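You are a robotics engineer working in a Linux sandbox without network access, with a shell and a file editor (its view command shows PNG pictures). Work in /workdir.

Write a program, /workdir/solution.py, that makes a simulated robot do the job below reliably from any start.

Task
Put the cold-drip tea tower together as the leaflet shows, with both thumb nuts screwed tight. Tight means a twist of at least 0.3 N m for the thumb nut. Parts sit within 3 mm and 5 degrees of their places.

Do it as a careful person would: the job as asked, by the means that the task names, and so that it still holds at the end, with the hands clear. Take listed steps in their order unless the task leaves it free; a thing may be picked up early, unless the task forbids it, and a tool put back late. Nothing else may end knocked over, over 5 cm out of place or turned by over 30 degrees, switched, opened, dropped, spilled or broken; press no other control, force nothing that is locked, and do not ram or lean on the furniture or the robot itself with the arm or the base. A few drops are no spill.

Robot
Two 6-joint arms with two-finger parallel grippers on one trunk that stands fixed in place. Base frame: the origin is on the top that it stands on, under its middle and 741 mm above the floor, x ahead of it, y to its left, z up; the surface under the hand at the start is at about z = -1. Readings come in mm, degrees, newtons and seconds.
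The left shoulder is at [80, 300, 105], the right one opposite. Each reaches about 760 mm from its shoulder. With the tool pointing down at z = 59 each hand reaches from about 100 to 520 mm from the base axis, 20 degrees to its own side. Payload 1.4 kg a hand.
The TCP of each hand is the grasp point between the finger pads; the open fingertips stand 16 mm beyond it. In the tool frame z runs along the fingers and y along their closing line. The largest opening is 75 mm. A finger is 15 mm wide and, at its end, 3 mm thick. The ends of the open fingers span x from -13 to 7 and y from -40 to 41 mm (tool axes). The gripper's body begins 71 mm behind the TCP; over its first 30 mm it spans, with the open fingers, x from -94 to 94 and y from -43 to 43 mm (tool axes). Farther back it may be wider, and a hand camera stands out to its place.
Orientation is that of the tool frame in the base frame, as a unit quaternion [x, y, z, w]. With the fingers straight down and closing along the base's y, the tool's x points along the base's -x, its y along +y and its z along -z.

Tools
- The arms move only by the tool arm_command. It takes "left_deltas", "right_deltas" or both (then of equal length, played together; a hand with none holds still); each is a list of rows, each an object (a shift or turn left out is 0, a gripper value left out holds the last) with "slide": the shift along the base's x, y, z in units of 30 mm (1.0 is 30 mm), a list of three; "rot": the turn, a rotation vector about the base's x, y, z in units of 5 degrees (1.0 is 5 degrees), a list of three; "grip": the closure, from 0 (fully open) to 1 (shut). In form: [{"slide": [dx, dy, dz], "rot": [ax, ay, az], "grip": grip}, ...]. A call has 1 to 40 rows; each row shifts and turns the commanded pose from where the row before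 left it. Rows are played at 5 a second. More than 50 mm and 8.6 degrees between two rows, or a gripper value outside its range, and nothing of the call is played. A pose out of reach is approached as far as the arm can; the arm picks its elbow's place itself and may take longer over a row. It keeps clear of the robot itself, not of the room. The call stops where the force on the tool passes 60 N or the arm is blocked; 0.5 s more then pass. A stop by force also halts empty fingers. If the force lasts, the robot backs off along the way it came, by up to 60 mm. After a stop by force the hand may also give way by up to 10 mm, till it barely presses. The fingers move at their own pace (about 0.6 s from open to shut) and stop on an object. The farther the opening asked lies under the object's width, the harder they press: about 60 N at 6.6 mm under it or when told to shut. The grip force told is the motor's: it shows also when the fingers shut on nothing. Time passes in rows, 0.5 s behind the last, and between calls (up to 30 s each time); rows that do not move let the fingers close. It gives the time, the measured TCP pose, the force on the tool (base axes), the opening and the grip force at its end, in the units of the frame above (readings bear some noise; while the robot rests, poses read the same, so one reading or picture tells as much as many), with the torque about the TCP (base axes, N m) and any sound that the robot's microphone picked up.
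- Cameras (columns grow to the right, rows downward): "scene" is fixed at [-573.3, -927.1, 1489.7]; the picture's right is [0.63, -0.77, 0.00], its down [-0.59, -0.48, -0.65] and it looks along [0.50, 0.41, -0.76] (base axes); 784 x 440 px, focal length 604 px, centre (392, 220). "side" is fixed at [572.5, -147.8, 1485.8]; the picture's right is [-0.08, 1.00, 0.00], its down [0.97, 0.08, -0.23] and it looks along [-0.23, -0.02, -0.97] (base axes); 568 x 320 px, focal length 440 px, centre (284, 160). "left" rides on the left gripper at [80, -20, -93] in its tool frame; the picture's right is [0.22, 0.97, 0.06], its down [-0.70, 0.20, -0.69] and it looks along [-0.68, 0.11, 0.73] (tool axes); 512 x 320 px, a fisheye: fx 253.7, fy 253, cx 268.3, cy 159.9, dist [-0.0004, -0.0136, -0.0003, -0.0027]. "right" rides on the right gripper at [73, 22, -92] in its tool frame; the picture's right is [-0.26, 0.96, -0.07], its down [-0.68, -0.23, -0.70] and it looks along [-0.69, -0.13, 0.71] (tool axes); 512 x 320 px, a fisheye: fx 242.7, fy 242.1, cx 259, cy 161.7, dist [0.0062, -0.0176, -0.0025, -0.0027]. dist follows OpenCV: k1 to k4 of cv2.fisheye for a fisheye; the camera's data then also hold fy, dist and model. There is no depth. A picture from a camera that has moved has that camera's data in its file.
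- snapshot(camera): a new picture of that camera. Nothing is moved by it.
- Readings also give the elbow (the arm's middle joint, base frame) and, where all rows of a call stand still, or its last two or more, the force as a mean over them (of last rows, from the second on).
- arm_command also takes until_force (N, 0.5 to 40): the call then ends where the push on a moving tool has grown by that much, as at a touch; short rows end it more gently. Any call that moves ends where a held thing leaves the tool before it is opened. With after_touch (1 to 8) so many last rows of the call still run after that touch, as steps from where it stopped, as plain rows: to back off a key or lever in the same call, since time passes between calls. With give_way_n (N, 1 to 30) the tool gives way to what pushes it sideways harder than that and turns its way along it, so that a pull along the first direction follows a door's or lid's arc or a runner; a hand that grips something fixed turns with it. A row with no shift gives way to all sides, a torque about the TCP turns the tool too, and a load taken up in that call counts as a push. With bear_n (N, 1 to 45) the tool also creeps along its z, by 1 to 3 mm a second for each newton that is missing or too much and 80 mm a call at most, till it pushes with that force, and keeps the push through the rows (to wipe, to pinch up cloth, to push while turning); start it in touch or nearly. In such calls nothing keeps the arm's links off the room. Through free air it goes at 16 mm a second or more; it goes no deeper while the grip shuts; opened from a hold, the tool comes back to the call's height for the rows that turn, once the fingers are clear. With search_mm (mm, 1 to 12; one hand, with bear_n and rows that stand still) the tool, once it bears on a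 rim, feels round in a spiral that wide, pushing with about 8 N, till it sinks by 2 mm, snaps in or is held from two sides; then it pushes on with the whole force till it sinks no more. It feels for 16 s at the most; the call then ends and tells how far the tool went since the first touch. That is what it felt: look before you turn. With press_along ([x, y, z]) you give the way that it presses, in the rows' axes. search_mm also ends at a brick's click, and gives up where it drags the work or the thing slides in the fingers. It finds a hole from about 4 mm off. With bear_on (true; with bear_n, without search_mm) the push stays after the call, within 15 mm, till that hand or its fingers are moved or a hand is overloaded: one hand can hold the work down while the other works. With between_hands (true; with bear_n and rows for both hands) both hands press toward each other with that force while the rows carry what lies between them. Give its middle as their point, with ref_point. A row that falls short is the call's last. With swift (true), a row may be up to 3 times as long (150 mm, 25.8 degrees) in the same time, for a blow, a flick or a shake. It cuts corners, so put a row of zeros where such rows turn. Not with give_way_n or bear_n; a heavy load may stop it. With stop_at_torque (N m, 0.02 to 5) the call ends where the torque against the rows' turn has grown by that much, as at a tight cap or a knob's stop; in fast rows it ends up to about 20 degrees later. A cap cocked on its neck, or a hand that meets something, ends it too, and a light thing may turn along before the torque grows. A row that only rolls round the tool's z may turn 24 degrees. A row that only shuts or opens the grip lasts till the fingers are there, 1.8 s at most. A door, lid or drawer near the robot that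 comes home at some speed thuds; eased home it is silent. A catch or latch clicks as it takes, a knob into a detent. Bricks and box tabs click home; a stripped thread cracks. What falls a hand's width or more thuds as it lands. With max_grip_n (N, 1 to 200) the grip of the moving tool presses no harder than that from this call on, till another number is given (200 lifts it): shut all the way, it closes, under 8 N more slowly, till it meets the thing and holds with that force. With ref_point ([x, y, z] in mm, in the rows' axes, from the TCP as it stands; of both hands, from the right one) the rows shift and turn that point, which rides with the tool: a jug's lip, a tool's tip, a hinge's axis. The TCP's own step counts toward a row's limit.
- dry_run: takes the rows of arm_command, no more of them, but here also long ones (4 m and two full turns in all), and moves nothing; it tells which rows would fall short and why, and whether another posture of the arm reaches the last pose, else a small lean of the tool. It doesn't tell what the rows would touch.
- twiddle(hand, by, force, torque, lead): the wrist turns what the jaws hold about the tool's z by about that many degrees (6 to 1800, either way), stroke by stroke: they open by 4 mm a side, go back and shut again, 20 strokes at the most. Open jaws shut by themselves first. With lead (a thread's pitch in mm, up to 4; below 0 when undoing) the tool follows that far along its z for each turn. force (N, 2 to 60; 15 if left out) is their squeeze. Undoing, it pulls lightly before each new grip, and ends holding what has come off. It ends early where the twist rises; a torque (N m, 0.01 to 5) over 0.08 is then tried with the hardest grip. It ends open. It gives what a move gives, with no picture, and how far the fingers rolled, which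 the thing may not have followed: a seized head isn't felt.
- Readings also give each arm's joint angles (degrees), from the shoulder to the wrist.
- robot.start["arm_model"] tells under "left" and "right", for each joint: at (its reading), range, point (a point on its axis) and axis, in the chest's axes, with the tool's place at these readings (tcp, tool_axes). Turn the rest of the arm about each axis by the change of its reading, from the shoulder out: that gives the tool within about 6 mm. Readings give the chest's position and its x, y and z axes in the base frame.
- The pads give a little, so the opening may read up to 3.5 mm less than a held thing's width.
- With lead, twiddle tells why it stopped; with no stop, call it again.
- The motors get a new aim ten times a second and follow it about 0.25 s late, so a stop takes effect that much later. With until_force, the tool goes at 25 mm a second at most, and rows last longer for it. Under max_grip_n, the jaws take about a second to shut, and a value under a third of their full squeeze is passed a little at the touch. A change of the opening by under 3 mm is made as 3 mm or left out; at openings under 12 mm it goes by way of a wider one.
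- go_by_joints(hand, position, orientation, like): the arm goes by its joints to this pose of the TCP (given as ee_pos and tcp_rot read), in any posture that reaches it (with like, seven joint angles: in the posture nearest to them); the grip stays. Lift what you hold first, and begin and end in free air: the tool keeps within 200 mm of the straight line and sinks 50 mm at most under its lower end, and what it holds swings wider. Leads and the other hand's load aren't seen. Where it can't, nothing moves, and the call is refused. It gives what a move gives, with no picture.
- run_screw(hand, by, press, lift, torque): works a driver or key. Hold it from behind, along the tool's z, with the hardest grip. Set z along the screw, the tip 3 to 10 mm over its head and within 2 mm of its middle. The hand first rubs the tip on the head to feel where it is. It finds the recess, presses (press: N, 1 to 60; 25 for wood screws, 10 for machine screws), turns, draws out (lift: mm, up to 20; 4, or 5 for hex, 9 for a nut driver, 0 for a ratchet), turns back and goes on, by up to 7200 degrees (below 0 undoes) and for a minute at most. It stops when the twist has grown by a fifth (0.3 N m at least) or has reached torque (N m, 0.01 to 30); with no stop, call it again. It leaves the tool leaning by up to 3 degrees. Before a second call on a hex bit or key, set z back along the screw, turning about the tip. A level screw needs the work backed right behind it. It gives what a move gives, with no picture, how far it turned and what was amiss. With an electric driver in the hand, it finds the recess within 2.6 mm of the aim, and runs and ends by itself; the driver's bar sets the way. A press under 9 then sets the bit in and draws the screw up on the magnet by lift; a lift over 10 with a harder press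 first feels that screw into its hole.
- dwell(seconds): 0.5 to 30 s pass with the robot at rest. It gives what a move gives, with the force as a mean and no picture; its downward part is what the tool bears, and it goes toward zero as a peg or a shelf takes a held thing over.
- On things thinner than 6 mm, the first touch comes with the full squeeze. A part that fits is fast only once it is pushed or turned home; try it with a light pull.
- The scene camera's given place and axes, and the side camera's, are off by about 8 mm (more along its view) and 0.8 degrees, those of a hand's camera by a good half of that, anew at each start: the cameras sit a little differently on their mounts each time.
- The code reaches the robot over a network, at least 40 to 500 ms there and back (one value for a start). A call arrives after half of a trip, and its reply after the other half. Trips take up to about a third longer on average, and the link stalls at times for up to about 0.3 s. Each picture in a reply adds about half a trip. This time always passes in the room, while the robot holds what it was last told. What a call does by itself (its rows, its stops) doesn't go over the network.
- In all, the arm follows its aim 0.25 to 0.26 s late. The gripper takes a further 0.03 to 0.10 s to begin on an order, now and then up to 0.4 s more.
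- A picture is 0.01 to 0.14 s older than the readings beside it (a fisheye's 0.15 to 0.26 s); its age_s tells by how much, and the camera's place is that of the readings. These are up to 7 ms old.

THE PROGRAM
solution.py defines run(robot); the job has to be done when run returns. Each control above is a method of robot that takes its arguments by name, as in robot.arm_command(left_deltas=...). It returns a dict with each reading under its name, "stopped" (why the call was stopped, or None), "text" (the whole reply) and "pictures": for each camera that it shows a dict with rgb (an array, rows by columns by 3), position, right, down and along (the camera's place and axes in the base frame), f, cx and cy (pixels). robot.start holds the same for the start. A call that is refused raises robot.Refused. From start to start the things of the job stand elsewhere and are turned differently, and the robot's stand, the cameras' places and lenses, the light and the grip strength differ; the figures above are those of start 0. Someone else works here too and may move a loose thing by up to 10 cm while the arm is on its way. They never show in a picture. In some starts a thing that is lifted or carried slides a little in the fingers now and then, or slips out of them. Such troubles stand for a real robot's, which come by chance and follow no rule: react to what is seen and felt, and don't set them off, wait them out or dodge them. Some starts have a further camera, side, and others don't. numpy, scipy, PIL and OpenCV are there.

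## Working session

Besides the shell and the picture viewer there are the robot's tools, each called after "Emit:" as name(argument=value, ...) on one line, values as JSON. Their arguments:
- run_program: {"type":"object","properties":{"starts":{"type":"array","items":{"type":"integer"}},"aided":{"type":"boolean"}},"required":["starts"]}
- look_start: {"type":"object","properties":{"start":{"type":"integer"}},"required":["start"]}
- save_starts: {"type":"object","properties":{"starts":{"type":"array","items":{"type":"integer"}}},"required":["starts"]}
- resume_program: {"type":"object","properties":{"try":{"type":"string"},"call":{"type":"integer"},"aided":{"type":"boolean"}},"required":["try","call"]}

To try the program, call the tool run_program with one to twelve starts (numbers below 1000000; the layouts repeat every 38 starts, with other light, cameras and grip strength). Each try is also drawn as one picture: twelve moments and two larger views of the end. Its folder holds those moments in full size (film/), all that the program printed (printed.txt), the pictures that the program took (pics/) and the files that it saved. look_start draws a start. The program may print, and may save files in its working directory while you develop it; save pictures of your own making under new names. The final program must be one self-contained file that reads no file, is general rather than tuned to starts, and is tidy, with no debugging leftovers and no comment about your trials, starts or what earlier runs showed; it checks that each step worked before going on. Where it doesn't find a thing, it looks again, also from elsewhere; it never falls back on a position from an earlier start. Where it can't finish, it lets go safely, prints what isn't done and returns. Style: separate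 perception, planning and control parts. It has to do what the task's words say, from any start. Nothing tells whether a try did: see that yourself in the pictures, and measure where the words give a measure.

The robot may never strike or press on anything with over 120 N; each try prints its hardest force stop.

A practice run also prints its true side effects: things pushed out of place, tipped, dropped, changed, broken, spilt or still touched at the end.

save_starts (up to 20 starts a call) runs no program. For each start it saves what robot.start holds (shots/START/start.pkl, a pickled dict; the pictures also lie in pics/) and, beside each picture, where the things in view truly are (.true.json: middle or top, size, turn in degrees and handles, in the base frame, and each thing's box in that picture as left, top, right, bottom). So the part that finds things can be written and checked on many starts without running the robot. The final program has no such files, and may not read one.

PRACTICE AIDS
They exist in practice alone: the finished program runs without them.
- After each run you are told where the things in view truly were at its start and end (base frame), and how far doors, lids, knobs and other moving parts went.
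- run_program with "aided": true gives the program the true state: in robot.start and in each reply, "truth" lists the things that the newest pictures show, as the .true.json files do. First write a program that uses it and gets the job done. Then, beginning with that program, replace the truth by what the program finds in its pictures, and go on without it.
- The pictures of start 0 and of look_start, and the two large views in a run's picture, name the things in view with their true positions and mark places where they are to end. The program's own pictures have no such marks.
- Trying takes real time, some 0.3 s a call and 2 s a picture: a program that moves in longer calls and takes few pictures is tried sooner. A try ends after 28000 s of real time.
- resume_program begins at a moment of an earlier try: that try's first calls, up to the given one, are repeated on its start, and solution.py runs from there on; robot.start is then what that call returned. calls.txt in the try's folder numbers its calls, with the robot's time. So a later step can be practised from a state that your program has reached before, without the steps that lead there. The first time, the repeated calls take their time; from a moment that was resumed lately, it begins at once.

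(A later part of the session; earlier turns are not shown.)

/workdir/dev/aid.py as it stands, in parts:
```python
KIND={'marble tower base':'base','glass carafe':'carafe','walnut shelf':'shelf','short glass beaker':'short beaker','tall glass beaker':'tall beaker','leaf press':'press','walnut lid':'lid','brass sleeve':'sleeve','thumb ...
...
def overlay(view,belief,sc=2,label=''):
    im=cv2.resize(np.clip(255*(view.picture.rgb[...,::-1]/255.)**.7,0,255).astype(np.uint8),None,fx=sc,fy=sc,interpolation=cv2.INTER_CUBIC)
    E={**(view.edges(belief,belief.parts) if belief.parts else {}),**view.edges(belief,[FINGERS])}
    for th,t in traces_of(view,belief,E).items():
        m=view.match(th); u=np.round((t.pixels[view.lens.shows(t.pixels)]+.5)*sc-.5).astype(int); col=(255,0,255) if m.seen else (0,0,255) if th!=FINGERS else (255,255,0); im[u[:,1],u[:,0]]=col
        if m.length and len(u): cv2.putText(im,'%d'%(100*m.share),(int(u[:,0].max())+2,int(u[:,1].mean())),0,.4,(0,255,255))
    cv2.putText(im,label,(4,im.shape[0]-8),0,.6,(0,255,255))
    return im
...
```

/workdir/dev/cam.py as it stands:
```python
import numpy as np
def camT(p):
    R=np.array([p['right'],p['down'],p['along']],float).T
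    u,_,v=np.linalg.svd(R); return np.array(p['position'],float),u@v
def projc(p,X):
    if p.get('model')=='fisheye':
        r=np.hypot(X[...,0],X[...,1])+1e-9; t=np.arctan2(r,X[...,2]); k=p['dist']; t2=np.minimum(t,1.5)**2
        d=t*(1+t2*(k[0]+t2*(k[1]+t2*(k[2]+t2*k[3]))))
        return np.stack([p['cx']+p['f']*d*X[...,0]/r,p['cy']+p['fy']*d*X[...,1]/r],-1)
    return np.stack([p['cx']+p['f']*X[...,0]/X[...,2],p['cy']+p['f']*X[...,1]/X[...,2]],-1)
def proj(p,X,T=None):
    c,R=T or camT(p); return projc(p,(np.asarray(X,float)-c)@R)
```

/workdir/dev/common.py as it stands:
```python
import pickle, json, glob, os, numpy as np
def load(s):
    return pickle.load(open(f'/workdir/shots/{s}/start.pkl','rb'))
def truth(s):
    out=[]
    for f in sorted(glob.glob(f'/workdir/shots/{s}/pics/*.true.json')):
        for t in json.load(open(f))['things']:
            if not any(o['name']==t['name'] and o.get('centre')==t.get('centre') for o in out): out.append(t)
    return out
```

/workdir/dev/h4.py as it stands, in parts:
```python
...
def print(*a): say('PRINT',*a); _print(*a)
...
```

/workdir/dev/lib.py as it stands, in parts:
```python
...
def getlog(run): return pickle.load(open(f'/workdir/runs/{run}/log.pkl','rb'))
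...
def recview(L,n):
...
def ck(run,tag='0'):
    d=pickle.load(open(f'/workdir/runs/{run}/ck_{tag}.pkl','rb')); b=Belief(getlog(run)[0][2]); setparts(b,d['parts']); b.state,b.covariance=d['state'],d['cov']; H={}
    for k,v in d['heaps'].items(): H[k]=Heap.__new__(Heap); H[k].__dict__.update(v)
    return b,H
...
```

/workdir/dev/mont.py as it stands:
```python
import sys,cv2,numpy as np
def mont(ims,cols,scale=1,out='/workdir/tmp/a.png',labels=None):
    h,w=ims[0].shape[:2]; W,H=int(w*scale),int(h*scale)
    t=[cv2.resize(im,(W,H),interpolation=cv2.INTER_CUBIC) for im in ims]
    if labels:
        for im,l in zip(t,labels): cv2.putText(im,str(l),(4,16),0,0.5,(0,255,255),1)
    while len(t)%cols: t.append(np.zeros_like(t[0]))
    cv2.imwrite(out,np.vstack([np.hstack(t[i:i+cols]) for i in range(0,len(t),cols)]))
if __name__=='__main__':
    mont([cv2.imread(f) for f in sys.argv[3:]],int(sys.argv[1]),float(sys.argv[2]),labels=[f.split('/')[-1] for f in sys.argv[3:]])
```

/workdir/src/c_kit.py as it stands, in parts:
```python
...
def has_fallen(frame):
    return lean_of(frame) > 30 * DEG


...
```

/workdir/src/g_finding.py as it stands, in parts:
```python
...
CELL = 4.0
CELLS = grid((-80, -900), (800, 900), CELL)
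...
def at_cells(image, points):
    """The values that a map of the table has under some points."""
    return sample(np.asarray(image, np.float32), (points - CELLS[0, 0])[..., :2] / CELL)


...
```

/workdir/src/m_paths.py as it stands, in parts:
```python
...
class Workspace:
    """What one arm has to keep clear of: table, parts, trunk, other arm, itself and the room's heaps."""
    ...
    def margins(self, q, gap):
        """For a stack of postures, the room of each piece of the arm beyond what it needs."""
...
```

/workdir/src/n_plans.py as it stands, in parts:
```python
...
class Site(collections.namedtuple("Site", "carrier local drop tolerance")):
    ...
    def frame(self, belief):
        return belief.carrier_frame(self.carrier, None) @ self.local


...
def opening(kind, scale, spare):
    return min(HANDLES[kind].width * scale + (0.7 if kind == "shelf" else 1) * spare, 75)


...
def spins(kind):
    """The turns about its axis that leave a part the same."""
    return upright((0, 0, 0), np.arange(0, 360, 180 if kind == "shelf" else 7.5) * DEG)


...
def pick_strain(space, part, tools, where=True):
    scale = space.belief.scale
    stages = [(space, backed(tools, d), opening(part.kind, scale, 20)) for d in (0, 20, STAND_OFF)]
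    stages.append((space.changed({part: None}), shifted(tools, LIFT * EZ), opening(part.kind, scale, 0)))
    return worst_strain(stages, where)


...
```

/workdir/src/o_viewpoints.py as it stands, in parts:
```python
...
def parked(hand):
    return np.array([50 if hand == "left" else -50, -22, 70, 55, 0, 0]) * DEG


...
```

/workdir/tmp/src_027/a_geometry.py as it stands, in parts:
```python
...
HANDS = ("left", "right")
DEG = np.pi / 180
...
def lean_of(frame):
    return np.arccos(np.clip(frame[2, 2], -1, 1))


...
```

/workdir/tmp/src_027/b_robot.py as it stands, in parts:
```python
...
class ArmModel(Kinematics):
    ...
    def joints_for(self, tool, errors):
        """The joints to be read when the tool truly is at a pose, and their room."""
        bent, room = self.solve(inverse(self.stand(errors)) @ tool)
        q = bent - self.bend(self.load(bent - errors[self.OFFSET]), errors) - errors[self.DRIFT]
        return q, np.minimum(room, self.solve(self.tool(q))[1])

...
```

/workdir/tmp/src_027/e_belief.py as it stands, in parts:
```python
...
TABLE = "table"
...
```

Emit:
run_program(starts=[52,53,54,55,56,57,58,59,60,61,62,63], aided=true)

```text
start 52: the program ran to its end; ended at 1272 s after 698 calls; force stops 0; side effects: none; picture: runs/028_start52/film.png
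truly, at the start (base frame, mm): marble tower base middle [357.0, 173.0, 111.0], turned -157.0 degrees; glass carafe middle [290.0, -92.0, 37.0], turned 144.0 degrees; walnut shelf middle [203.0, 479.0, 0.0], turned -15.0 degrees; walnut shelf middle [407.0, 492.0, 0.0], turned -102.0 degrees; short glass beaker middle [210.0, 306.0, 26.0], turned -145.0 degrees; tall glass beaker middle [360.0, 47.0, 40.0], turned -7.0 degrees; leaf press middle [37.0, 96.0, 26.0], turned 101.0 degrees; walnut lid middle [368.0, -199.0, 9.0], turned -9.0 degrees; brass sleeve middle [111.0, 631.0, 44.0], turned 84.0 degrees; brass sleeve middle [169.0, 658.0, 44.0], turned -160.0 degrees; thumb nut middle [353.0, 299.0, 5.0], turned 79.0 degrees; thumb nut middle [334.0, 340.0, 5.0], turned -88.0 degrees; leaflet middle [621.0, -104.0, 135.0], turned -88.0 degrees; kitchen printer middle [328.0, -628.0, 55.0], turned -86.0 degrees; tea leaf carton middle [591.0, 691.0, 58.0], turned -87.0 degrees
truly, at the end (base frame, mm): marble tower base middle [357.0, 174.0, 111.0], turned -157.0 degrees; glass carafe middle [356.0, 175.0, 53.0], turned 159.0 degrees; walnut shelf middle [358.0, 174.0, 209.0], turned -157.0 degrees; walnut shelf middle [358.0, 174.0, 116.0], turned -157.0 degrees; short glass beaker middle [359.0, 174.0, 139.0], turned -70.0 degrees; tall glass beaker middle [358.0, 174.0, 246.0], turned -52.0 degrees; leaf press middle [359.0, 173.0, 159.0], turned -169.0 degrees; walnut lid middle [357.0, 174.0, 301.0], turned 29.0 degrees; brass sleeve middle [290.0, 145.0, 163.0], turned -53.0 degrees; brass sleeve middle [425.0, 202.0, 163.0], turned 107.0 degrees; thumb nut middle [289.0, 145.0, 227.0], turned -71.0 degrees; thumb nut middle [426.0, 203.0, 227.0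], turned 133.0 degrees; kitchen printer middle [328.0, -628.0, 55.0], turned -86.0 degrees
first thumb nut: the fingers did not close properly on the nut
The tower is complete.

start 53: the program ran to its end; ended at 1409 s after 658 calls; force stops 0; side effects: none; picture: runs/028_start53/film.png
truly, at the start (base frame, mm): marble tower base middle [268.0, 3.0, 110.0], turned 147.0 degrees; glass carafe middle [461.0, -65.0, 35.0], turned -83.0 degrees; walnut shelf middle [230.0, 258.0, -3.0], turned -80.0 degrees; walnut shelf middle [363.0, 243.0, -3.0], turned -96.0 degrees; short glass beaker middle [360.0, -283.0, 24.0], turned 4.0 degrees; tall glass beaker middle [373.0, -367.0, 38.0], turned -133.0 degrees; leaf press middle [311.0, -223.0, 24.0], turned -56.0 degrees; walnut lid middle [209.0, -365.0, 6.0], turned -151.0 degrees; brass sleeve middle [251.0, 391.0, 42.0], turned -84.0 degrees; brass sleeve middle [325.0, 397.0, 42.0], turned 148.0 degrees; thumb nut middle [493.0, 23.0, 2.0], turned 117.0 degrees; thumb nut middle [431.0, 159.0, 2.0], turned 162.0 degrees; leaflet middle [535.0, -393.0, 122.0], turned -97.0 degrees; peg board middle [296.0, 398.0, 5.0], turned -70.0 degrees; tea leaf carton middle [646.0, 405.0, 60.0], turned -94.0 degrees
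truly, at the end (base frame, mm): marble tower base middle [267.0, 3.0, 110.0], turned 146.0 degrees; glass carafe middle [267.0, 4.0, 51.0], turned -73.0 degrees; walnut shelf middle [267.0, 3.0, 209.0], turned 146.0 degrees; walnut shelf middle [267.0, 3.0, 115.0], turned 146.0 degrees; short glass beaker middle [268.0, 4.0, 138.0], turned 75.0 degrees; tall glass beaker middle [267.0, 3.0, 246.0], turned -62.0 degrees; leaf press middle [268.0, 5.0, 158.0], turned 14.0 degrees; walnut lid middle [267.0, 3.0, 302.0], turned -12.0 degrees; brass sleeve middle [205.0, 45.0, 162.0], turned 131.0 degrees; brass sleeve middle [329.0, -39.0, 162.0], turned -4.0 degrees; thumb nut middle [205.0, 46.0, 227.0], turned 83.0 degrees; thumb nut middle [329.0, -39.0, 227.0], turned 97.0 degrees
The tower is complete.

start 54: the program ran to its end; ended at 1465 s after 703 calls; force stops 0; side effects: none; picture: runs/028_start54/film.png
truly, at the start (base frame, mm): marble tower base middle [192.0, -54.0, 105.0], turned -165.0 degrees; glass carafe middle [441.0, -152.0, 35.0], turned -48.0 degrees; walnut shelf middle [233.0, 157.0, -1.0], turned -87.0 degrees; walnut shelf middle [379.0, 179.0, -1.0], turned -54.0 degrees; short glass beaker middle [346.0, -211.0, 25.0], turned 108.0 degrees; tall glass beaker middle [232.0, -266.0, 38.0], turned 177.0 degrees; leaf press middle [472.0, -339.0, 25.0], turned -97.0 degrees; walnut lid middle [398.0, -428.0, 8.0], turned 108.0 degrees; brass sleeve middle [325.0, 308.0, 41.0], turned -6.0 degrees; brass sleeve middle [391.0, 315.0, 41.0], turned -113.0 degrees; thumb nut middle [478.0, 313.0, 4.0], turned 121.0 degrees; thumb nut middle [389.0, 2.0, 4.0], turned 20.0 degrees; peg board middle [364.0, 326.0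, 7.0], turned -88.0 degrees; leaflet middle [625.0, -407.0, 125.0], turned -83.0 degrees; tea leaf carton middle [639.0, 367.0, 63.0], turned -82.0 degrees
truly, at the end (base frame, mm): marble tower base middle [185.0, -62.0, 105.0], turned -174.0 degrees; glass carafe middle [184.0, -63.0, 50.0], turned 64.0 degrees; walnut shelf middle [185.0, -63.0, 109.0], turned -174.0 degrees; walnut shelf middle [185.0, -62.0, 197.0], turned 6.0 degrees; short glass beaker middle [184.0, -62.0, 131.0], turned 123.0 degrees; tall glass beaker middle [186.0, -61.0, 232.0], turned -89.0 degrees; leaf press middle [184.0, -63.0, 150.0], turned -7.0 degrees; walnut lid middle [185.0, -61.0, 283.0], turned 174.0 degrees; brass sleeve middle [115.0, -70.0, 153.0], turned 177.0 degrees; brass sleeve middle [255.0, -54.0, 153.0], turned -118.0 degrees; thumb nut middle [255.0, -55.0, 213.0], turned -108.0 degrees; thumb nut middle [116.0, -70.0, 213.0], turned -157.0 degrees
tall beaker: the hand met something near the tall beaker
tall beaker: the hand met something near the tall beaker
The tower is complete.

start 55: the program ran to its end; ended at 1481 s after 723 calls; force stops 0; side effects: none; picture: runs/028_start55/film.png
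truly, at the start (base frame, mm): marble tower base middle [219.0, -154.0, 114.0], turned -83.0 degrees; glass carafe middle [462.0, -534.0, 38.0], turned -89.0 degrees; walnut shelf middle [161.0, 32.0, -1.0], turned 152.0 degrees; walnut shelf middle [517.0, -69.0, -1.0], turned 154.0 degrees; short glass beaker middle [439.0, -214.0, 26.0], turned -88.0 degrees; tall glass beaker middle [395.0, -387.0, 41.0], turned -161.0 degrees; leaf press middle [168.0, -434.0, 26.0], turned 175.0 degrees; walnut lid middle [343.0, -211.0, 8.0], turned -86.0 degrees; brass sleeve middle [220.0, 211.0, 45.0], turned 176.0 degrees; brass sleeve middle [250.0, 196.0, 45.0], turned 59.0 degrees; thumb nut middle [580.0, 106.0, 4.0], turned -67.0 degrees; thumb nut middle [436.0, 28.0, 4.0], turned -29.0 degrees; peg board middle [234.0, 214.0, 7.0], turned -87.0 degrees; tea leaf carton middle [619.0, 313.0, 54.0], turned -84.0 degrees; leaflet middle [669.0, -488.0, 121.0], turned -86.0 degrees; ribbon carton middle [577.0, 691.0, 48.0], turned -84.0 degrees
truly, at the end (base frame, mm): marble tower base middle [259.0, -140.0, 114.0], turned -73.0 degrees; glass carafe middle [259.0, -141.0, 54.0], turned -35.0 degrees; walnut shelf middle [259.0, -140.0, 215.0], turned 107.0 degrees; walnut shelf middle [260.0, -140.0, 119.0], turned 107.0 degrees; short glass beaker middle [260.0, -140.0, 143.0], turned -124.0 degrees; tall glass beaker middle [259.0, -140.0, 253.0], turned -106.0 degrees; leaf press middle [259.0, -139.0, 163.0], turned -168.0 degrees; walnut lid middle [258.0, -140.0, 310.0], turned -148.0 degrees; brass sleeve middle [236.0, -67.0, 167.0], turned 146.0 degrees; brass sleeve middle [282.0, -213.0, 167.0], turned -56.0 degrees; thumb nut middle [237.0,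 -67.0, 233.0], turned 116.0 degrees; thumb nut middle [282.0, -213.0, 233.0], turned -166.0 degrees
upper shelf: a move is out of the right arm's reach
The tower is complete.

start 56: the program ran to its end; ended at 1516 s after 719 calls; force stops 0; side effects: none; picture: runs/028_start56/film.png
truly, at the start (base frame, mm): marble tower base middle [218.0, 132.0, 104.0], turned 148.0 degrees; glass carafe middle [288.0, -113.0, 34.0], turned 128.0 degrees; walnut shelf middle [238.0, 347.0, -2.0], turned -84.0 degrees; walnut shelf middle [411.0, 346.0, -2.0], turned 0.0 degrees; short glass beaker middle [479.0, 114.0, 23.0], turned 9.0 degrees; tall glass beaker middle [416.0, 56.0, 36.0], turned 152.0 degrees; leaf press middle [442.0, -268.0, 23.0], turned -125.0 degrees; walnut lid middle [209.0, -277.0, 7.0], turned -173.0 degrees; brass sleeve middle [355.0, 512.0, 40.0], turned -22.0 degrees; brass sleeve middle [418.0, 479.0, 40.0], turned 55.0 degrees; thumb nut middle [322.0, 566.0, 3.0], turned -166.0 degrees; thumb nut middle [434.0, 197.0, 3.0], turned 109.0 degrees; peg board middle [398.0, 504.0, 6.0], turned -112.0 degrees; leaflet middle [666.0, -194.0, 119.0], turned -93.0 degrees; tea leaf carton middle [582.0, 604.0, 53.0], turned -77.0 degrees; kitchen printer middle [393.0, -736.0, 54.0], turned -83.0 degrees
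truly, at the end (base frame, mm): marble tower base middle [218.0, 134.0, 104.0], turned 145.0 degrees; glass carafe middle [218.0, 135.0, 49.0], turned 138.0 degrees; walnut shelf middle [217.0, 134.0, 196.0], turned 145.0 degrees; walnut shelf middle [218.0, 135.0, 108.0], turned -35.0 degrees; short glass beaker middle [218.0, 135.0, 130.0], turned 37.0 degrees; tall glass beaker middle [218.0, 133.0, 231.0], turned -167.0 degrees; leaf press middle [218.0, 136.0, 149.0], turned -63.0 degrees; walnut lid middle [218.0, 133.0, 283.0], turned -155.0 degrees; brass sleeve middle [276.0, 94.0, 152.0], turned -155.0 degrees; brass sleeve middle [160.0, 173.0, 152.0], turned 3.0 degrees; thumb nut middle [275.0, 94.0, 213.0], turned -20.0 degrees; thumb nut middle [160.0, 174.0, 213.0], turned -2.0 degrees
The tower is complete.

start 57: the program ran to its end; ended at 1804 s after 643 calls; force stops 0; side effects: none; picture: runs/028_start57/film.png
truly, at the start (base frame, mm): marble tower base middle [517.0, 13.0, 125.0], turned -163.0 degrees; glass carafe middle [207.0, 31.0, 45.0], turned 28.0 degrees; walnut shelf middle [219.0, 214.0, 4.0], turned -5.0 degrees; walnut shelf middle [423.0, 214.0, 4.0], turned -112.0 degrees; short glass beaker middle [344.0, -459.0, 33.0], turned -136.0 degrees; tall glass beaker middle [261.0, -69.0, 48.0], turned 27.0 degrees; leaf press middle [275.0, -439.0, 33.0], turned 150.0 degrees; walnut lid middle [375.0, -288.0, 14.0], turned -114.0 degrees; brass sleeve middle [305.0, 401.0, 52.0], turned -24.0 degrees; brass sleeve middle [402.0, 403.0, 52.0], turned -102.0 degrees; thumb nut middle [537.0, 343.0, 10.0], turned -136.0 degrees; thumb nut middle [291.0, 47.0, 10.0], turned -70.0 degrees; peg board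 middle [350.0, 399.0, 13.0], turned -76.0 degrees; leaflet middle [563.0, -415.0, 131.0], turned -98.0 degrees; tea leaf carton middle [694.0, 412.0, 62.0], turned -98.0 degrees
truly, at the end (base frame, mm): marble tower base middle [423.0, 25.0, 125.0], turned -161.0 degrees; glass carafe middle [425.0, 24.0, 62.0], turned 44.0 degrees; walnut shelf middle [423.0, 24.0, 231.0], turned 19.0 degrees; walnut shelf middle [423.0, 24.0, 130.0], turned -161.0 degrees; short glass beaker middle [423.0, 25.0, 155.0], turned -62.0 degrees; tall glass beaker middle [261.0, -69.0, 48.0], turned 27.0 degrees; leaf press middle [423.0, 26.0, 176.0], turned -63.0 degrees; walnut lid middle [375.0, -288.0, 14.0], turned -114.0 degrees; brass sleeve middle [499.0, 51.0, 181.0], turned -130.0 degrees; thumb nut middle [543.0, 505.0, 10.0], turned 148.0 degrees; thumb nut middle [347.0, -1.0, 249.0], turned -168.0 degrees
carafe: the carafe has slipped
lower shelf: the shelf is not where it was
leaf press: the press has slipped
second thumb nut: the nut has slipped
second thumb nut: the second thumb nut cannot be brought within reach
second thumb nut: the second thumb nut cannot be brought within reach
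second thumb nut: the second thumb nut cannot be brought within reach
second thumb nut: the second thumb nut cannot be brought within reach
second thumb nut: the second thumb nut cannot be brought within reach
second thumb nut: the second thumb nut cannot be brought within reach
Giving up: the second thumb nut cannot be brought within reach
Not done: second thumb nut, tall beaker, lid

start 58: the program ran to its end; ended at 2048 s after 1080 calls; force stops 0; side effects: none; picture: runs/028_start58/film.png
truly, at the start (base frame, mm): marble tower base middle [229.0, 216.0, 114.0], turned 180.0 degrees; glass carafe middle [366.0, -117.0, 40.0], turned -137.0 degrees; walnut shelf middle [99.0, 490.0, 1.0], turned 11.0 degrees; walnut shelf middle [336.0, 503.0, 1.0], turned 5.0 degrees; short glass beaker middle [423.0, 227.0, 28.0], turned 106.0 degrees; tall glass beaker middle [349.0, -1.0, 42.0], turned 126.0 degrees; leaf press middle [283.0, -103.0, 28.0], turned -84.0 degrees; walnut lid middle [187.0, -40.0, 11.0], turned -138.0 degrees; brass sleeve middle [210.0, 621.0, 46.0], turned 17.0 degrees; brass sleeve middle [247.0, 586.0, 46.0], turned -158.0 degrees; thumb nut middle [464.0, 331.0, 7.0], turned -176.0 degrees; thumb nut middle [539.0, 320.0, 7.0], turned -159.0 degrees; leaflet middle [617.0, -115.0, 138.0], turned -88.0 degrees; kitchen printer middle [315.0, -644.0, 56.0], turned -87.0 degrees; peg board middle [229.0, 608.0, 9.0], turned -103.0 degrees; tea leaf carton middle [582.0, 668.0, 64.0], turned -83.0 degrees
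truly, at the end (base frame, mm): marble tower base middle [229.0, 213.0, 114.0], turned 178.0 degrees; glass carafe middle [229.0, 213.0, 56.0], turned -87.0 degrees; walnut shelf middle [229.0, 214.0, 119.0], turned -2.0 degrees; walnut shelf middle [229.0, 214.0, 213.0], turned -2.0 degrees; short glass beaker middle [229.0, 214.0, 142.0], turned 126.0 degrees; tall glass beaker middle [230.0, 214.0, 250.0], turned 125.0 degrees; leaf press middle [229.0, 215.0, 162.0], turned -90.0 degrees; walnut lid middle [230.0, 213.0, 306.0], turned -103.0 degrees; brass sleeve middle [305.0, 211.0, 166.0], turned -40.0 degrees; brass sleeve middle [153.0, 216.0, 166.0], turned -158.0 degrees; thumb nut middle [304.0, 211.0, 231.0], turned -42.0 degrees; thumb nut middle [154.0, 216.0, 231.0], turned -17.0 degrees; kitchen printer middle [315.0, -644.0, 56.0], turned -87.0 degrees
second thumb nut: the nut does not go in
The tower is complete.

start 59: the program ran to its end; ended at 1502 s after 706 calls; force stops 0; side effects: none; picture: runs/028_start59/film.png
truly, at the start (base frame, mm): marble tower base middle [260.0, 47.0, 118.0], turned -131.0 degrees; glass carafe middle [288.0, -193.0, 41.0], turned 12.0 degrees; walnut shelf middle [206.0, 301.0, 2.0], turned 119.0 degrees; walnut shelf middle [376.0, 357.0, 2.0], turned -91.0 degrees; short glass beaker middle [276.0, -325.0, 30.0], turned 170.0 degrees; tall glass beaker middle [499.0, 44.0, 44.0], turned 127.0 degrees; leaf press middle [473.0, -129.0, 30.0], turned -30.0 degrees; walnut lid middle [400.0, -220.0, 12.0], turned 1.0 degrees; brass sleeve middle [187.0, 473.0, 48.0], turned -90.0 degrees; brass sleeve middle [243.0, 479.0, 48.0], turned -63.0 degrees; thumb nut middle [574.0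, 316.0, 7.0], turned -166.0 degrees; thumb nut middle [456.0, 197.0, 7.0], turned -7.0 degrees; leaflet middle [658.0, -206.0, 136.0], turned -82.0 degrees; tea leaf carton middle [536.0, 542.0, 63.0], turned -56.0 degrees; peg board middle [214.0, 488.0, 10.0], turned -82.0 degrees
truly, at the end (base frame, mm): marble tower base middle [259.0, 47.0, 118.0], turned -134.0 degrees; glass carafe middle [259.0, 48.0, 58.0], turned 13.0 degrees; walnut shelf middle [259.0, 47.0, 220.0], turned 45.0 degrees; walnut shelf middle [259.0, 48.0, 123.0], turned -134.0 degrees; short glass beaker middle [260.0, 47.0, 147.0], turned -117.0 degrees; tall glass beaker middle [259.0, 48.0, 258.0], turned 143.0 degrees; leaf press middle [260.0, 46.0, 168.0], turned -52.0 degrees; walnut lid middle [260.0, 48.0, 315.0], turned 17.0 degrees; brass sleeve middle [313.0, 102.0, 172.0], turned 115.0 degrees; brass sleeve middle [205.0, -8.0, 172.0], turned 128.0 degrees; thumb nut middle [313.0, 102.0, 238.0], turned 39.0 degrees; thumb nut middle [205.0, -8.0, 238.0], turned -98.0 degrees
The tower is complete.

start 60: the program ran to its end; ended at 1550 s after 762 calls; force stops 0; side effects: none; picture: runs/028_start60/film.png
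truly, at the start (base frame, mm): marble tower base middle [216.0, -51.0, 119.0], turned 6.0 degrees; glass carafe middle [288.0, -550.0, 42.0], turned 11.0 degrees; walnut shelf middle [260.0, 208.0, 2.0], turned 70.0 degrees; walnut shelf middle [396.0, 204.0, 2.0], turned -74.0 degrees; short glass beaker middle [287.0, -327.0, 30.0], turned -37.0 degrees; tall glass beaker middle [423.0, -193.0, 45.0], turned 154.0 degrees; leaf press middle [392.0, -337.0, 30.0], turned 104.0 degrees; walnut lid middle [408.0, -48.0, 12.0], turned 98.0 degrees; brass sleeve middle [359.0, 413.0, 49.0], turned 62.0 degrees; brass sleeve middle [402.0, 396.0, 49.0], turned 3.0 degrees; thumb nut middle [512.0, 30.0, 8.0], turned 42.0 degrees; thumb nut middle [193.0, 85.0, 8.0], turned 151.0 degrees; peg board middle [388.0, 416.0, 11.0], turned -114.0 degrees; leaflet middle [574.0, -341.0, 124.0], turned -97.0 degrees; tea leaf carton middle [630.0, 385.0, 64.0], turned -91.0 degrees
truly, at the end (base frame, mm): marble tower base middle [217.0, -52.0, 119.0], turned 3.0 degrees; glass carafe middle [218.0, -51.0, 58.0], turned 179.0 degrees; walnut shelf middle [217.0, -52.0, 124.0], turned 3.0 degrees; walnut shelf middle [216.0, -52.0, 220.0], turned -177.0 degrees; short glass beaker middle [217.0, -52.0, 147.0], turned 10.0 degrees; tall glass beaker middle [217.0, -52.0, 258.0], turned -150.0 degrees; leaf press middle [218.0, -51.0, 168.0], turned -170.0 degrees; walnut lid middle [218.0, -51.0, 315.0], turned 70.0 degrees; brass sleeve middle [139.0, -56.0, 172.0], turned -39.0 degrees; brass sleeve middle [294.0, -47.0, 172.0], turned -59.0 degrees; thumb nut middle [294.0, -48.0, 238.0], turned 75.0 degrees; thumb nut middle [140.0, -55.0, 238.0], turned -153.0 degrees
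The tower is complete.

start 61: the program ran to its end; ended at 1447 s after 707 calls; force stops 0; side effects: none; picture: runs/028_start61/film.png
truly, at the start (base frame, mm): marble tower base middle [310.0, -77.0, 112.0], turned -90.0 degrees; glass carafe middle [432.0, -230.0, 40.0], turned 135.0 degrees; walnut shelf middle [219.0, 136.0, 4.0], turned -8.0 degrees; walnut shelf middle [428.0, 187.0, 4.0], turned -94.0 degrees; short glass beaker middle [145.0, -57.0, 29.0], turned 73.0 degrees; tall glass beaker middle [512.0, -121.0, 43.0], turned 10.0 degrees; leaf press middle [472.0, -457.0, 29.0], turned 48.0 degrees; walnut lid middle [285.0, -226.0, 13.0], turned 13.0 degrees; brass sleeve middle [198.0, 371.0, 47.0], turned -149.0 degrees; brass sleeve middle [229.0, 367.0, 47.0], turned -13.0 degrees; thumb nut middle [395.0, 26.0, 9.0], turned -56.0 degrees; thumb nut middle [453.0, 321.0, 9.0], turned -119.0 degrees; peg board middle [211.0, 372.0, 11.0], turned -79.0 degrees; tea leaf carton middle [621.0, 371.0, 68.0], turned -89.0 degrees; leaflet middle [652.0, -394.0, 126.0], turned -93.0 degrees
truly, at the end (base frame, mm): marble tower base middle [310.0, -77.0, 112.0], turned -94.0 degrees; glass carafe middle [310.0, -78.0, 55.0], turned 131.0 degrees; walnut shelf middle [311.0, -77.0, 206.0], turned -94.0 degrees; walnut shelf middle [310.0, -78.0, 116.0], turned -94.0 degrees; short glass beaker middle [311.0, -77.0, 138.0], turned -32.0 degrees; tall glass beaker middle [311.0, -77.0, 241.0], turned 88.0 degrees; leaf press middle [311.0, -77.0, 157.0], turned 51.0 degrees; walnut lid middle [312.0, -77.0, 295.0], turned -14.0 degrees; brass sleeve middle [316.0, -5.0, 161.0], turned -153.0 degrees; brass sleeve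 middle [305.0, -148.0, 161.0], turned -127.0 degrees; thumb nut middle [316.0, -6.0, 223.0], turned -116.0 degrees; thumb nut middle [305.0, -149.0, 223.0], turned 68.0 degrees
first thumb nut: the base is not where it was
first thumb nut: the base is not where it was
first thumb nut: the base is not where it was
The tower is complete.

start 62: the program ran to its end; ended at 1452 s after 699 calls; force stops 0; side effects: none; picture: runs/028_start62/film.png
truly, at the start (base frame, mm): marble tower base middle [217.0, -136.0, 125.0], turned -2.0 degrees; glass carafe middle [471.0, -58.0, 46.0], turned -101.0 degrees; walnut shelf middle [35.0, 139.0, 6.0], turned -162.0 degrees; walnut shelf middle [465.0, 94.0, 6.0], turned -87.0 degrees; short glass beaker middle [237.0, -358.0, 35.0], turned -130.0 degrees; tall glass beaker middle [135.0, -490.0, 49.0], turned -152.0 degrees; leaf press middle [388.0, -319.0, 35.0], turned 28.0 degrees; walnut lid middle [395.0, -524.0, 16.0], turned 99.0 degrees; brass sleeve middle [249.0, 308.0, 54.0], turned -107.0 degrees; brass sleeve middle [289.0, 289.0, 54.0], turned -126.0 degrees; thumb nut middle [567.0, 77.0, 12.0], turned 147.0 degrees; thumb nut middle [452.0, 221.0, 12.0], turned -68.0 degrees; peg board middle [274.0, 309.0, 15.0], turned -106.0 degrees; tea leaf carton middle [650.0, 287.0, 67.0], turned -93.0 degrees; leaflet middle [584.0, -498.0, 128.0], turned -83.0 degrees; ribbon carton middle [623.0, 679.0, 54.0], turned -83.0 degrees
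truly, at the end (base frame, mm): marble tower base middle [218.0, -136.0, 125.0], turned -3.0 degrees; glass carafe middle [217.0, -136.0, 63.0], turned -134.0 degrees; walnut shelf middle [218.0, -137.0, 229.0], turned -3.0 degrees; walnut shelf middle [218.0, -136.0, 130.0], turned 177.0 degrees; short glass beaker middle [218.0, -136.0, 154.0], turned 10.0 degrees; tall glass beaker middle [219.0, -136.0, 268.0], turned 10.0 degrees; leaf press middle [219.0, -135.0, 175.0], turned 100.0 degrees; walnut lid middle [219.0, -136.0, 326.0], turned 141.0 degrees; brass sleeve middle [296.0, -140.0, 179.0], turned 137.0 degrees; brass sleeve middle [140.0, -133.0, 179.0], turned 70.0 degrees; thumb nut middle [139.0, -133.0, 247.0], turned -32.0 degrees; thumb nut middle [296.0, -140.0, 247.0], turned -161.0 degrees
The tower is complete.

start 63: the program ran to its end; ended at 2192 s after 845 calls; force stops 0; side effects: none; picture: runs/028_start63/film.png
truly, at the start (base frame, mm): marble tower base middle [275.0, -51.0, 120.0], turned -85.0 degrees; glass carafe middle [42.0, -141.0, 43.0], turned -54.0 degrees; walnut shelf middle [260.0, 181.0, 4.0], turned -86.0 degrees; walnut shelf middle [400.0, 176.0, 4.0], turned -85.0 degrees; short glass beaker middle [318.0, -490.0, 32.0], turned -87.0 degrees; tall glass beaker middle [199.0, -412.0, 46.0], turned -103.0 degrees; leaf press middle [238.0, -278.0, 32.0], turned -163.0 degrees; walnut lid middle [436.0, -183.0, 14.0], turned -113.0 degrees; brass sleeve middle [255.0, 302.0, 50.0], turned 28.0 degrees; brass sleeve middle [322.0, 329.0, 50.0], turned -13.0 degrees; thumb nut middle [502.0, -66.0, 10.0], turned 136.0 degrees; thumb nut middle [449.0, 298.0, 10.0], turned -47.0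 degrees; peg board middle [302.0, 322.0, 12.0], turned -86.0 degrees; tea leaf carton middle [634.0, 342.0, 61.0], turned -92.0 degrees; leaflet middle [582.0, -482.0, 126.0], turned -92.0 degrees
truly, at the end (base frame, mm): marble tower base middle [279.0, -49.0, 120.0], turned -89.0 degrees; glass carafe middle [278.0, -50.0, 60.0], turned -128.0 degrees; walnut shelf middle [279.0, -49.0, 125.0], turned -89.0 degrees; walnut shelf middle [278.0, -49.0, 222.0], turned -89.0 degrees; short glass beaker middle [279.0, -49.0, 149.0], turned -97.0 degrees; tall glass beaker middle [279.0, -49.0, 260.0], turned 26.0 degrees; leaf press middle [278.0, -49.0, 170.0], turned -86.0 degrees; walnut lid middle [280.0, -48.0, 317.0], turned -104.0 degrees; brass sleeve middle [277.0, 27.0, 174.0], turned -67.0 degrees; brass sleeve middle [280.0, -126.0, 174.0], turned 11.0 degrees; thumb nut middle [277.0, 28.0, 240.0], turned -104.0 degrees; thumb nut middle [281.0, -126.0, 240.0], turned -17.0 degrees
short beaker: the short beaker has slipped
short beaker: the short beaker is not where it was
short beaker: the nut is not where it was
leaf press: the press is not where it was
second thumb nut: the second thumb nut cannot be brought within reach
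second thumb nut: the second thumb nut cannot be brought within reach
The tower is complete.
```

```bash
cd /workdir/dev; awk '/STEP second thumb/{f=1} f' ../runs/028_start57/notes.txt | grep -v CHECK | sed 's/  */ /g' | cut -c1-170 | head -34; awk '/STEP second thumb/{f=1} f' ../runs/028_start63/notes.txt | grep -v CHECK | grep "PRINT\|pick\|STEP\|nut" | sed 's/  */ /g' | cut -c1-170 | head -12
```

```text
STEP second thumb nut t1170 cpu159
 look 533 l t1192 gap39.2 [ 1.3 -1.5 2.5] | base 110%/64 [0.0 0.0 0.0] lean 0.0 err[ 0.3 0.5 -0.8] | base 110% err[ 0.3 0.5 -0.8]
 look 535 l t1195 gap39.2 [-4.0 3.1 -0.5] | base 105%/114 [0.0 0.0 0.0] lean 0.0 err[ 1.0 1.2 -0.8] | base 105% err[ 1.0 1.2 -0.8]
 look 537 l t1197 gap39.2 [-3.9 3.2 0.6] | base 89%/154 [0.0 0.0 0.0] lean 0.0 err[ 0.9 1.7 -0.8] | base 89% err[ 0.9 1.7 -0.8]
 look 540 l t1202 gap18.3 [ 8.3 -1.8 -0.5] | base 92% err[-0.8 -0.6 -0.7]
 look 542 l t1206 gap18.3 [ 8.2 -2.7 -0.2] | base 92% err[-1.7 -1.3 -0.7]
 look 545 l t1212 gap39.3 [ 3.8 -3.6 0.2] | base 107% err[ 0.3 -0.2 -0.7]
 look 548 l t1222 gap39.3 [ 2.4 -1.1 0.2] | base 107%/62 [0.0 0.0 0.0] lean 0.0 err[ 0.4 0.1 -0.7] | base 107% err[ 0.4 0.1 -0.7]
 look 550 l t1225 gap39.3 [-3.5 2.7 0.8] | base 107%/122 [0.0 0.0 0.0] lean 0.0 err[ 1.5 1.1 -0.7] | base 107% err[ 1.5 1.1 -0.7]
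 look 552 l t1228 gap39.3 [-3.8 3.1 0.3] | base 93%/149 [0.0 0.0 0.0] lean 0.0 err[ 1.6 1.5 -0.7] | base 93% err[ 1.6 1.5 -0.7]
 look 555 l t1232 gap18.1 [ 6.5 -2.2 0.0] | base 90% err[-0.6 -1.6 -0.7]
 look 557 l t1236 gap18.1 [ 9.9 -2.2 -0.3] | base 96% err[-2.0 -2.1 -0.7]
 look 560 l t1241 gap39.2 [ 3.8 -3.5 0.9] | base 111% err[ 0.3 -0.4 -0.7]
pick left tilt 45 cost 2.6 
 look 563 l t1249 gap50.2 [-3.9 -1.6 -0.6] | nut 121%/76 [195.7 250.5 -0.1] lean 0.1 err[ 2.0 1.7 -0.5]
 look 566 l t1254 gap50.2 [-4.4 0.3 0.2] | nut 106%/225 [195.5 250.1 -0.1] lean 0.1 err[ 1.8 1.2 -0.5]
 look 568 l t1256 gap50.2 [-5.3 0.0 -0.7] | nut 93%/207 [195.5 250.1 -0.1] lean 0.1 err[ 1.8 1.1 -0.5]
 !! 570 arm_command ['stopped in row 13 (left hand): the held thing left the tool; the commanded pose is now the measured one']
PRINT second thumb nut: the nut has slipped
 look 572 l t1268 gap0.0 [5.1 0.0 2.4] 
 look 574 l t1273 gap0.0 [5.9 1.0 2.5] | base 75% err[ 1.1 0.5 -0.7]
 look 576 l t1277 gap0.0 [-4.6 -0.7 -4.2] | base 112% err[ 1.2 0.7 -0.8]
 look 578 l t1308 gap0.0 [-7.6 -4.5 -2.0] 
 look 580 l t1312 gap0.0 [-1.7 -0.3 1.4] 
 look 582 l t1318 gap0.0 [7.2 7.4 0.2] 
PRINT second thumb nut: the second thumb nut cannot be brought within reach
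 look 584 l t1353 gap0.0 [ 0.6 3.3 -0.1] 
 look 586 l t1358 gap0.0 [-2.2 -0.8 -2.1] 
 look 588 l t1363 gap0.0 [0.5 0.0 1.3] | base 116% err[ 1.2 0.8 -0.8]
 look 590 l t1400 gap0.0 [-9.2 -4.5 -2.8] 
 look 592 l t1404 gap0.0 [0.7 0.8 1.2] 
 look 594 l t1410 gap0.0 [7.6 6.6 0.6] 
PRINT second thumb nut: the second thumb nut cannot be brought within reach
 look 596 l t1447 gap0.0 [4.3 1.7 0.7] | base 112% err[ 1.2 0.7 -0.9]
STEP second thumb nut t1358 cpu554
PRINT second thumb nut: the second thumb nut cannot be brought within reach
PRINT second thumb nut: the second thumb nut cannot be brought within reach
pick left tilt 35 cost 1.9 
 look 628 l t1743 gap49.1 [ 1.3 -0.5 2.6] | nut 111%/187 [ -24.5 -217.6 0.1] lean 0.0 err[-0.2 -0.8 -0.7] | base 117% err[ 0.2 -0.3 -0.2]
 look 631 l t1748 gap49.1 [-7.3 4.4 -0.5] | nut 92%/220 [ -25.0 -217.7 0.1] lean 0.0 err[-0.1 -1.3 -0.7]
 look 633 l t1750 gap49.1 [-8.0 5.5 -1.5] | nut 95%/237 [ -24.9 -217.8 0.1] lean 0.0 err[-0.0 -1.2 -0.7]
 look 636 l t1757 gap26.5 [-8.5 5.9 -4.4] | nut 106%/156 [ -24.0 -217.2 82.6] lean 0.3 err[-0.5 -1.3 -0.8]
 look 638 l t1762 gap26.3 [-1.2 2.8 -4.7] | nut 102%/156 [ 74.7 1.7 270.6] lean 0.7 err[-0.7 0.2 0.6] tilt1 | base 75% err[ 0.2 -0.3 -0.2]
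 look 644 l t1770 gap26.3 [ 3.0 -2.3 2.6] | nut 96%/156 [ 75.4 0.9 241.6] lean 0.1 err[-1.1 1.0 0.7] tilt1 | base 83% err[ 0.2 -0.3 -0.2]
 look 646 l t1772 gap26.3 [-2.9 2.0 -4.6] | nut 99%/156 [ 75.3 -0.4 242.8] lean 0.2 err[-0.7 1.1 -0.1] | base 70% err[ 0.2 -0.3 -0.2]
 look 648 l t1776 gap26.2 [ 0.0 -0.6 8.8] | nut 95%/156 [ 71.4 -3.3 239.0] lean 2.0 err[-1.0 0.5 -0.0] tilt2 | base 71% err[ 0.1 -0.3 -0.3]
```

```bash
cd /workdir/dev && cat > t15.py <<'E'
from lib import *
run,n,kind=sys.argv[1],int(sys.argv[2]),sys.argv[3]
L=getlog(run); b,v=recview(L,n); H=list(ck(run,'0')[1].values()); J={h:parked(h) for h in HANDS}
print([(t['centre'],t['tilt']) for t in L[n][2]['truth'] if KIND.get(t['name'])==kind])
for p in [p for p in b.kit if p.kind==kind and p.carrier==TABLE]:
  F=b.frame(p); print(F[:3,3],lean_of(F)/DEG,'heap',at_cells(H[0].side,F[:3,3]))
  for h in HANDS:
    sp=Workspace(b,H,h,J); T=(F@spins(kind)@(fallen_holds if has_fallen(F) else holds)(kind,b.scale)[0][:,None]).reshape(-1,4,4); q,room=b.joints_for(h,T); ok=(room>0)&(np.abs(T[:,2,1])<.3)
    if ok.any(): M=sp.margins(q[ok],opening(kind,b.scale,20)); print(h,ok.sum(),M[M.min(1).argmax()],np.isfinite(pick_strain(sp,p,T[ok])).sum())
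m=cv2.cvtColor(np.uint8(H[0].side<0)*255,cv2.COLOR_GRAY2BGR); cv2.circle(m,tuple(np.int32((F[:2,3]-CELLS[0,0,:2])/CELL)),4,(0,0,255),-1)
ims=[cv2.resize(np.rot90(m)[:,::-1],(896,440))]+[cv2.resize(overlay(*recview(L,int(k))[::-1]),(704,440),interpolation=cv2.INTER_AREA) for k in sys.argv[4:]]
cv2.imwrite('/workdir/tmp/a.png',np.hstack(ims))
E
python t15.py 028_start57 582 nut 572
```

```text
[([543.0, 505.0, 10.0], 161), ([347.0, -1.0, 249.0], 0)]
[542.28 508.31  20.98] 161.71818675589563 heap 65.75761
left 256 [-2.61  9.6  33.17 73.88 49.72  0.79] 0
```

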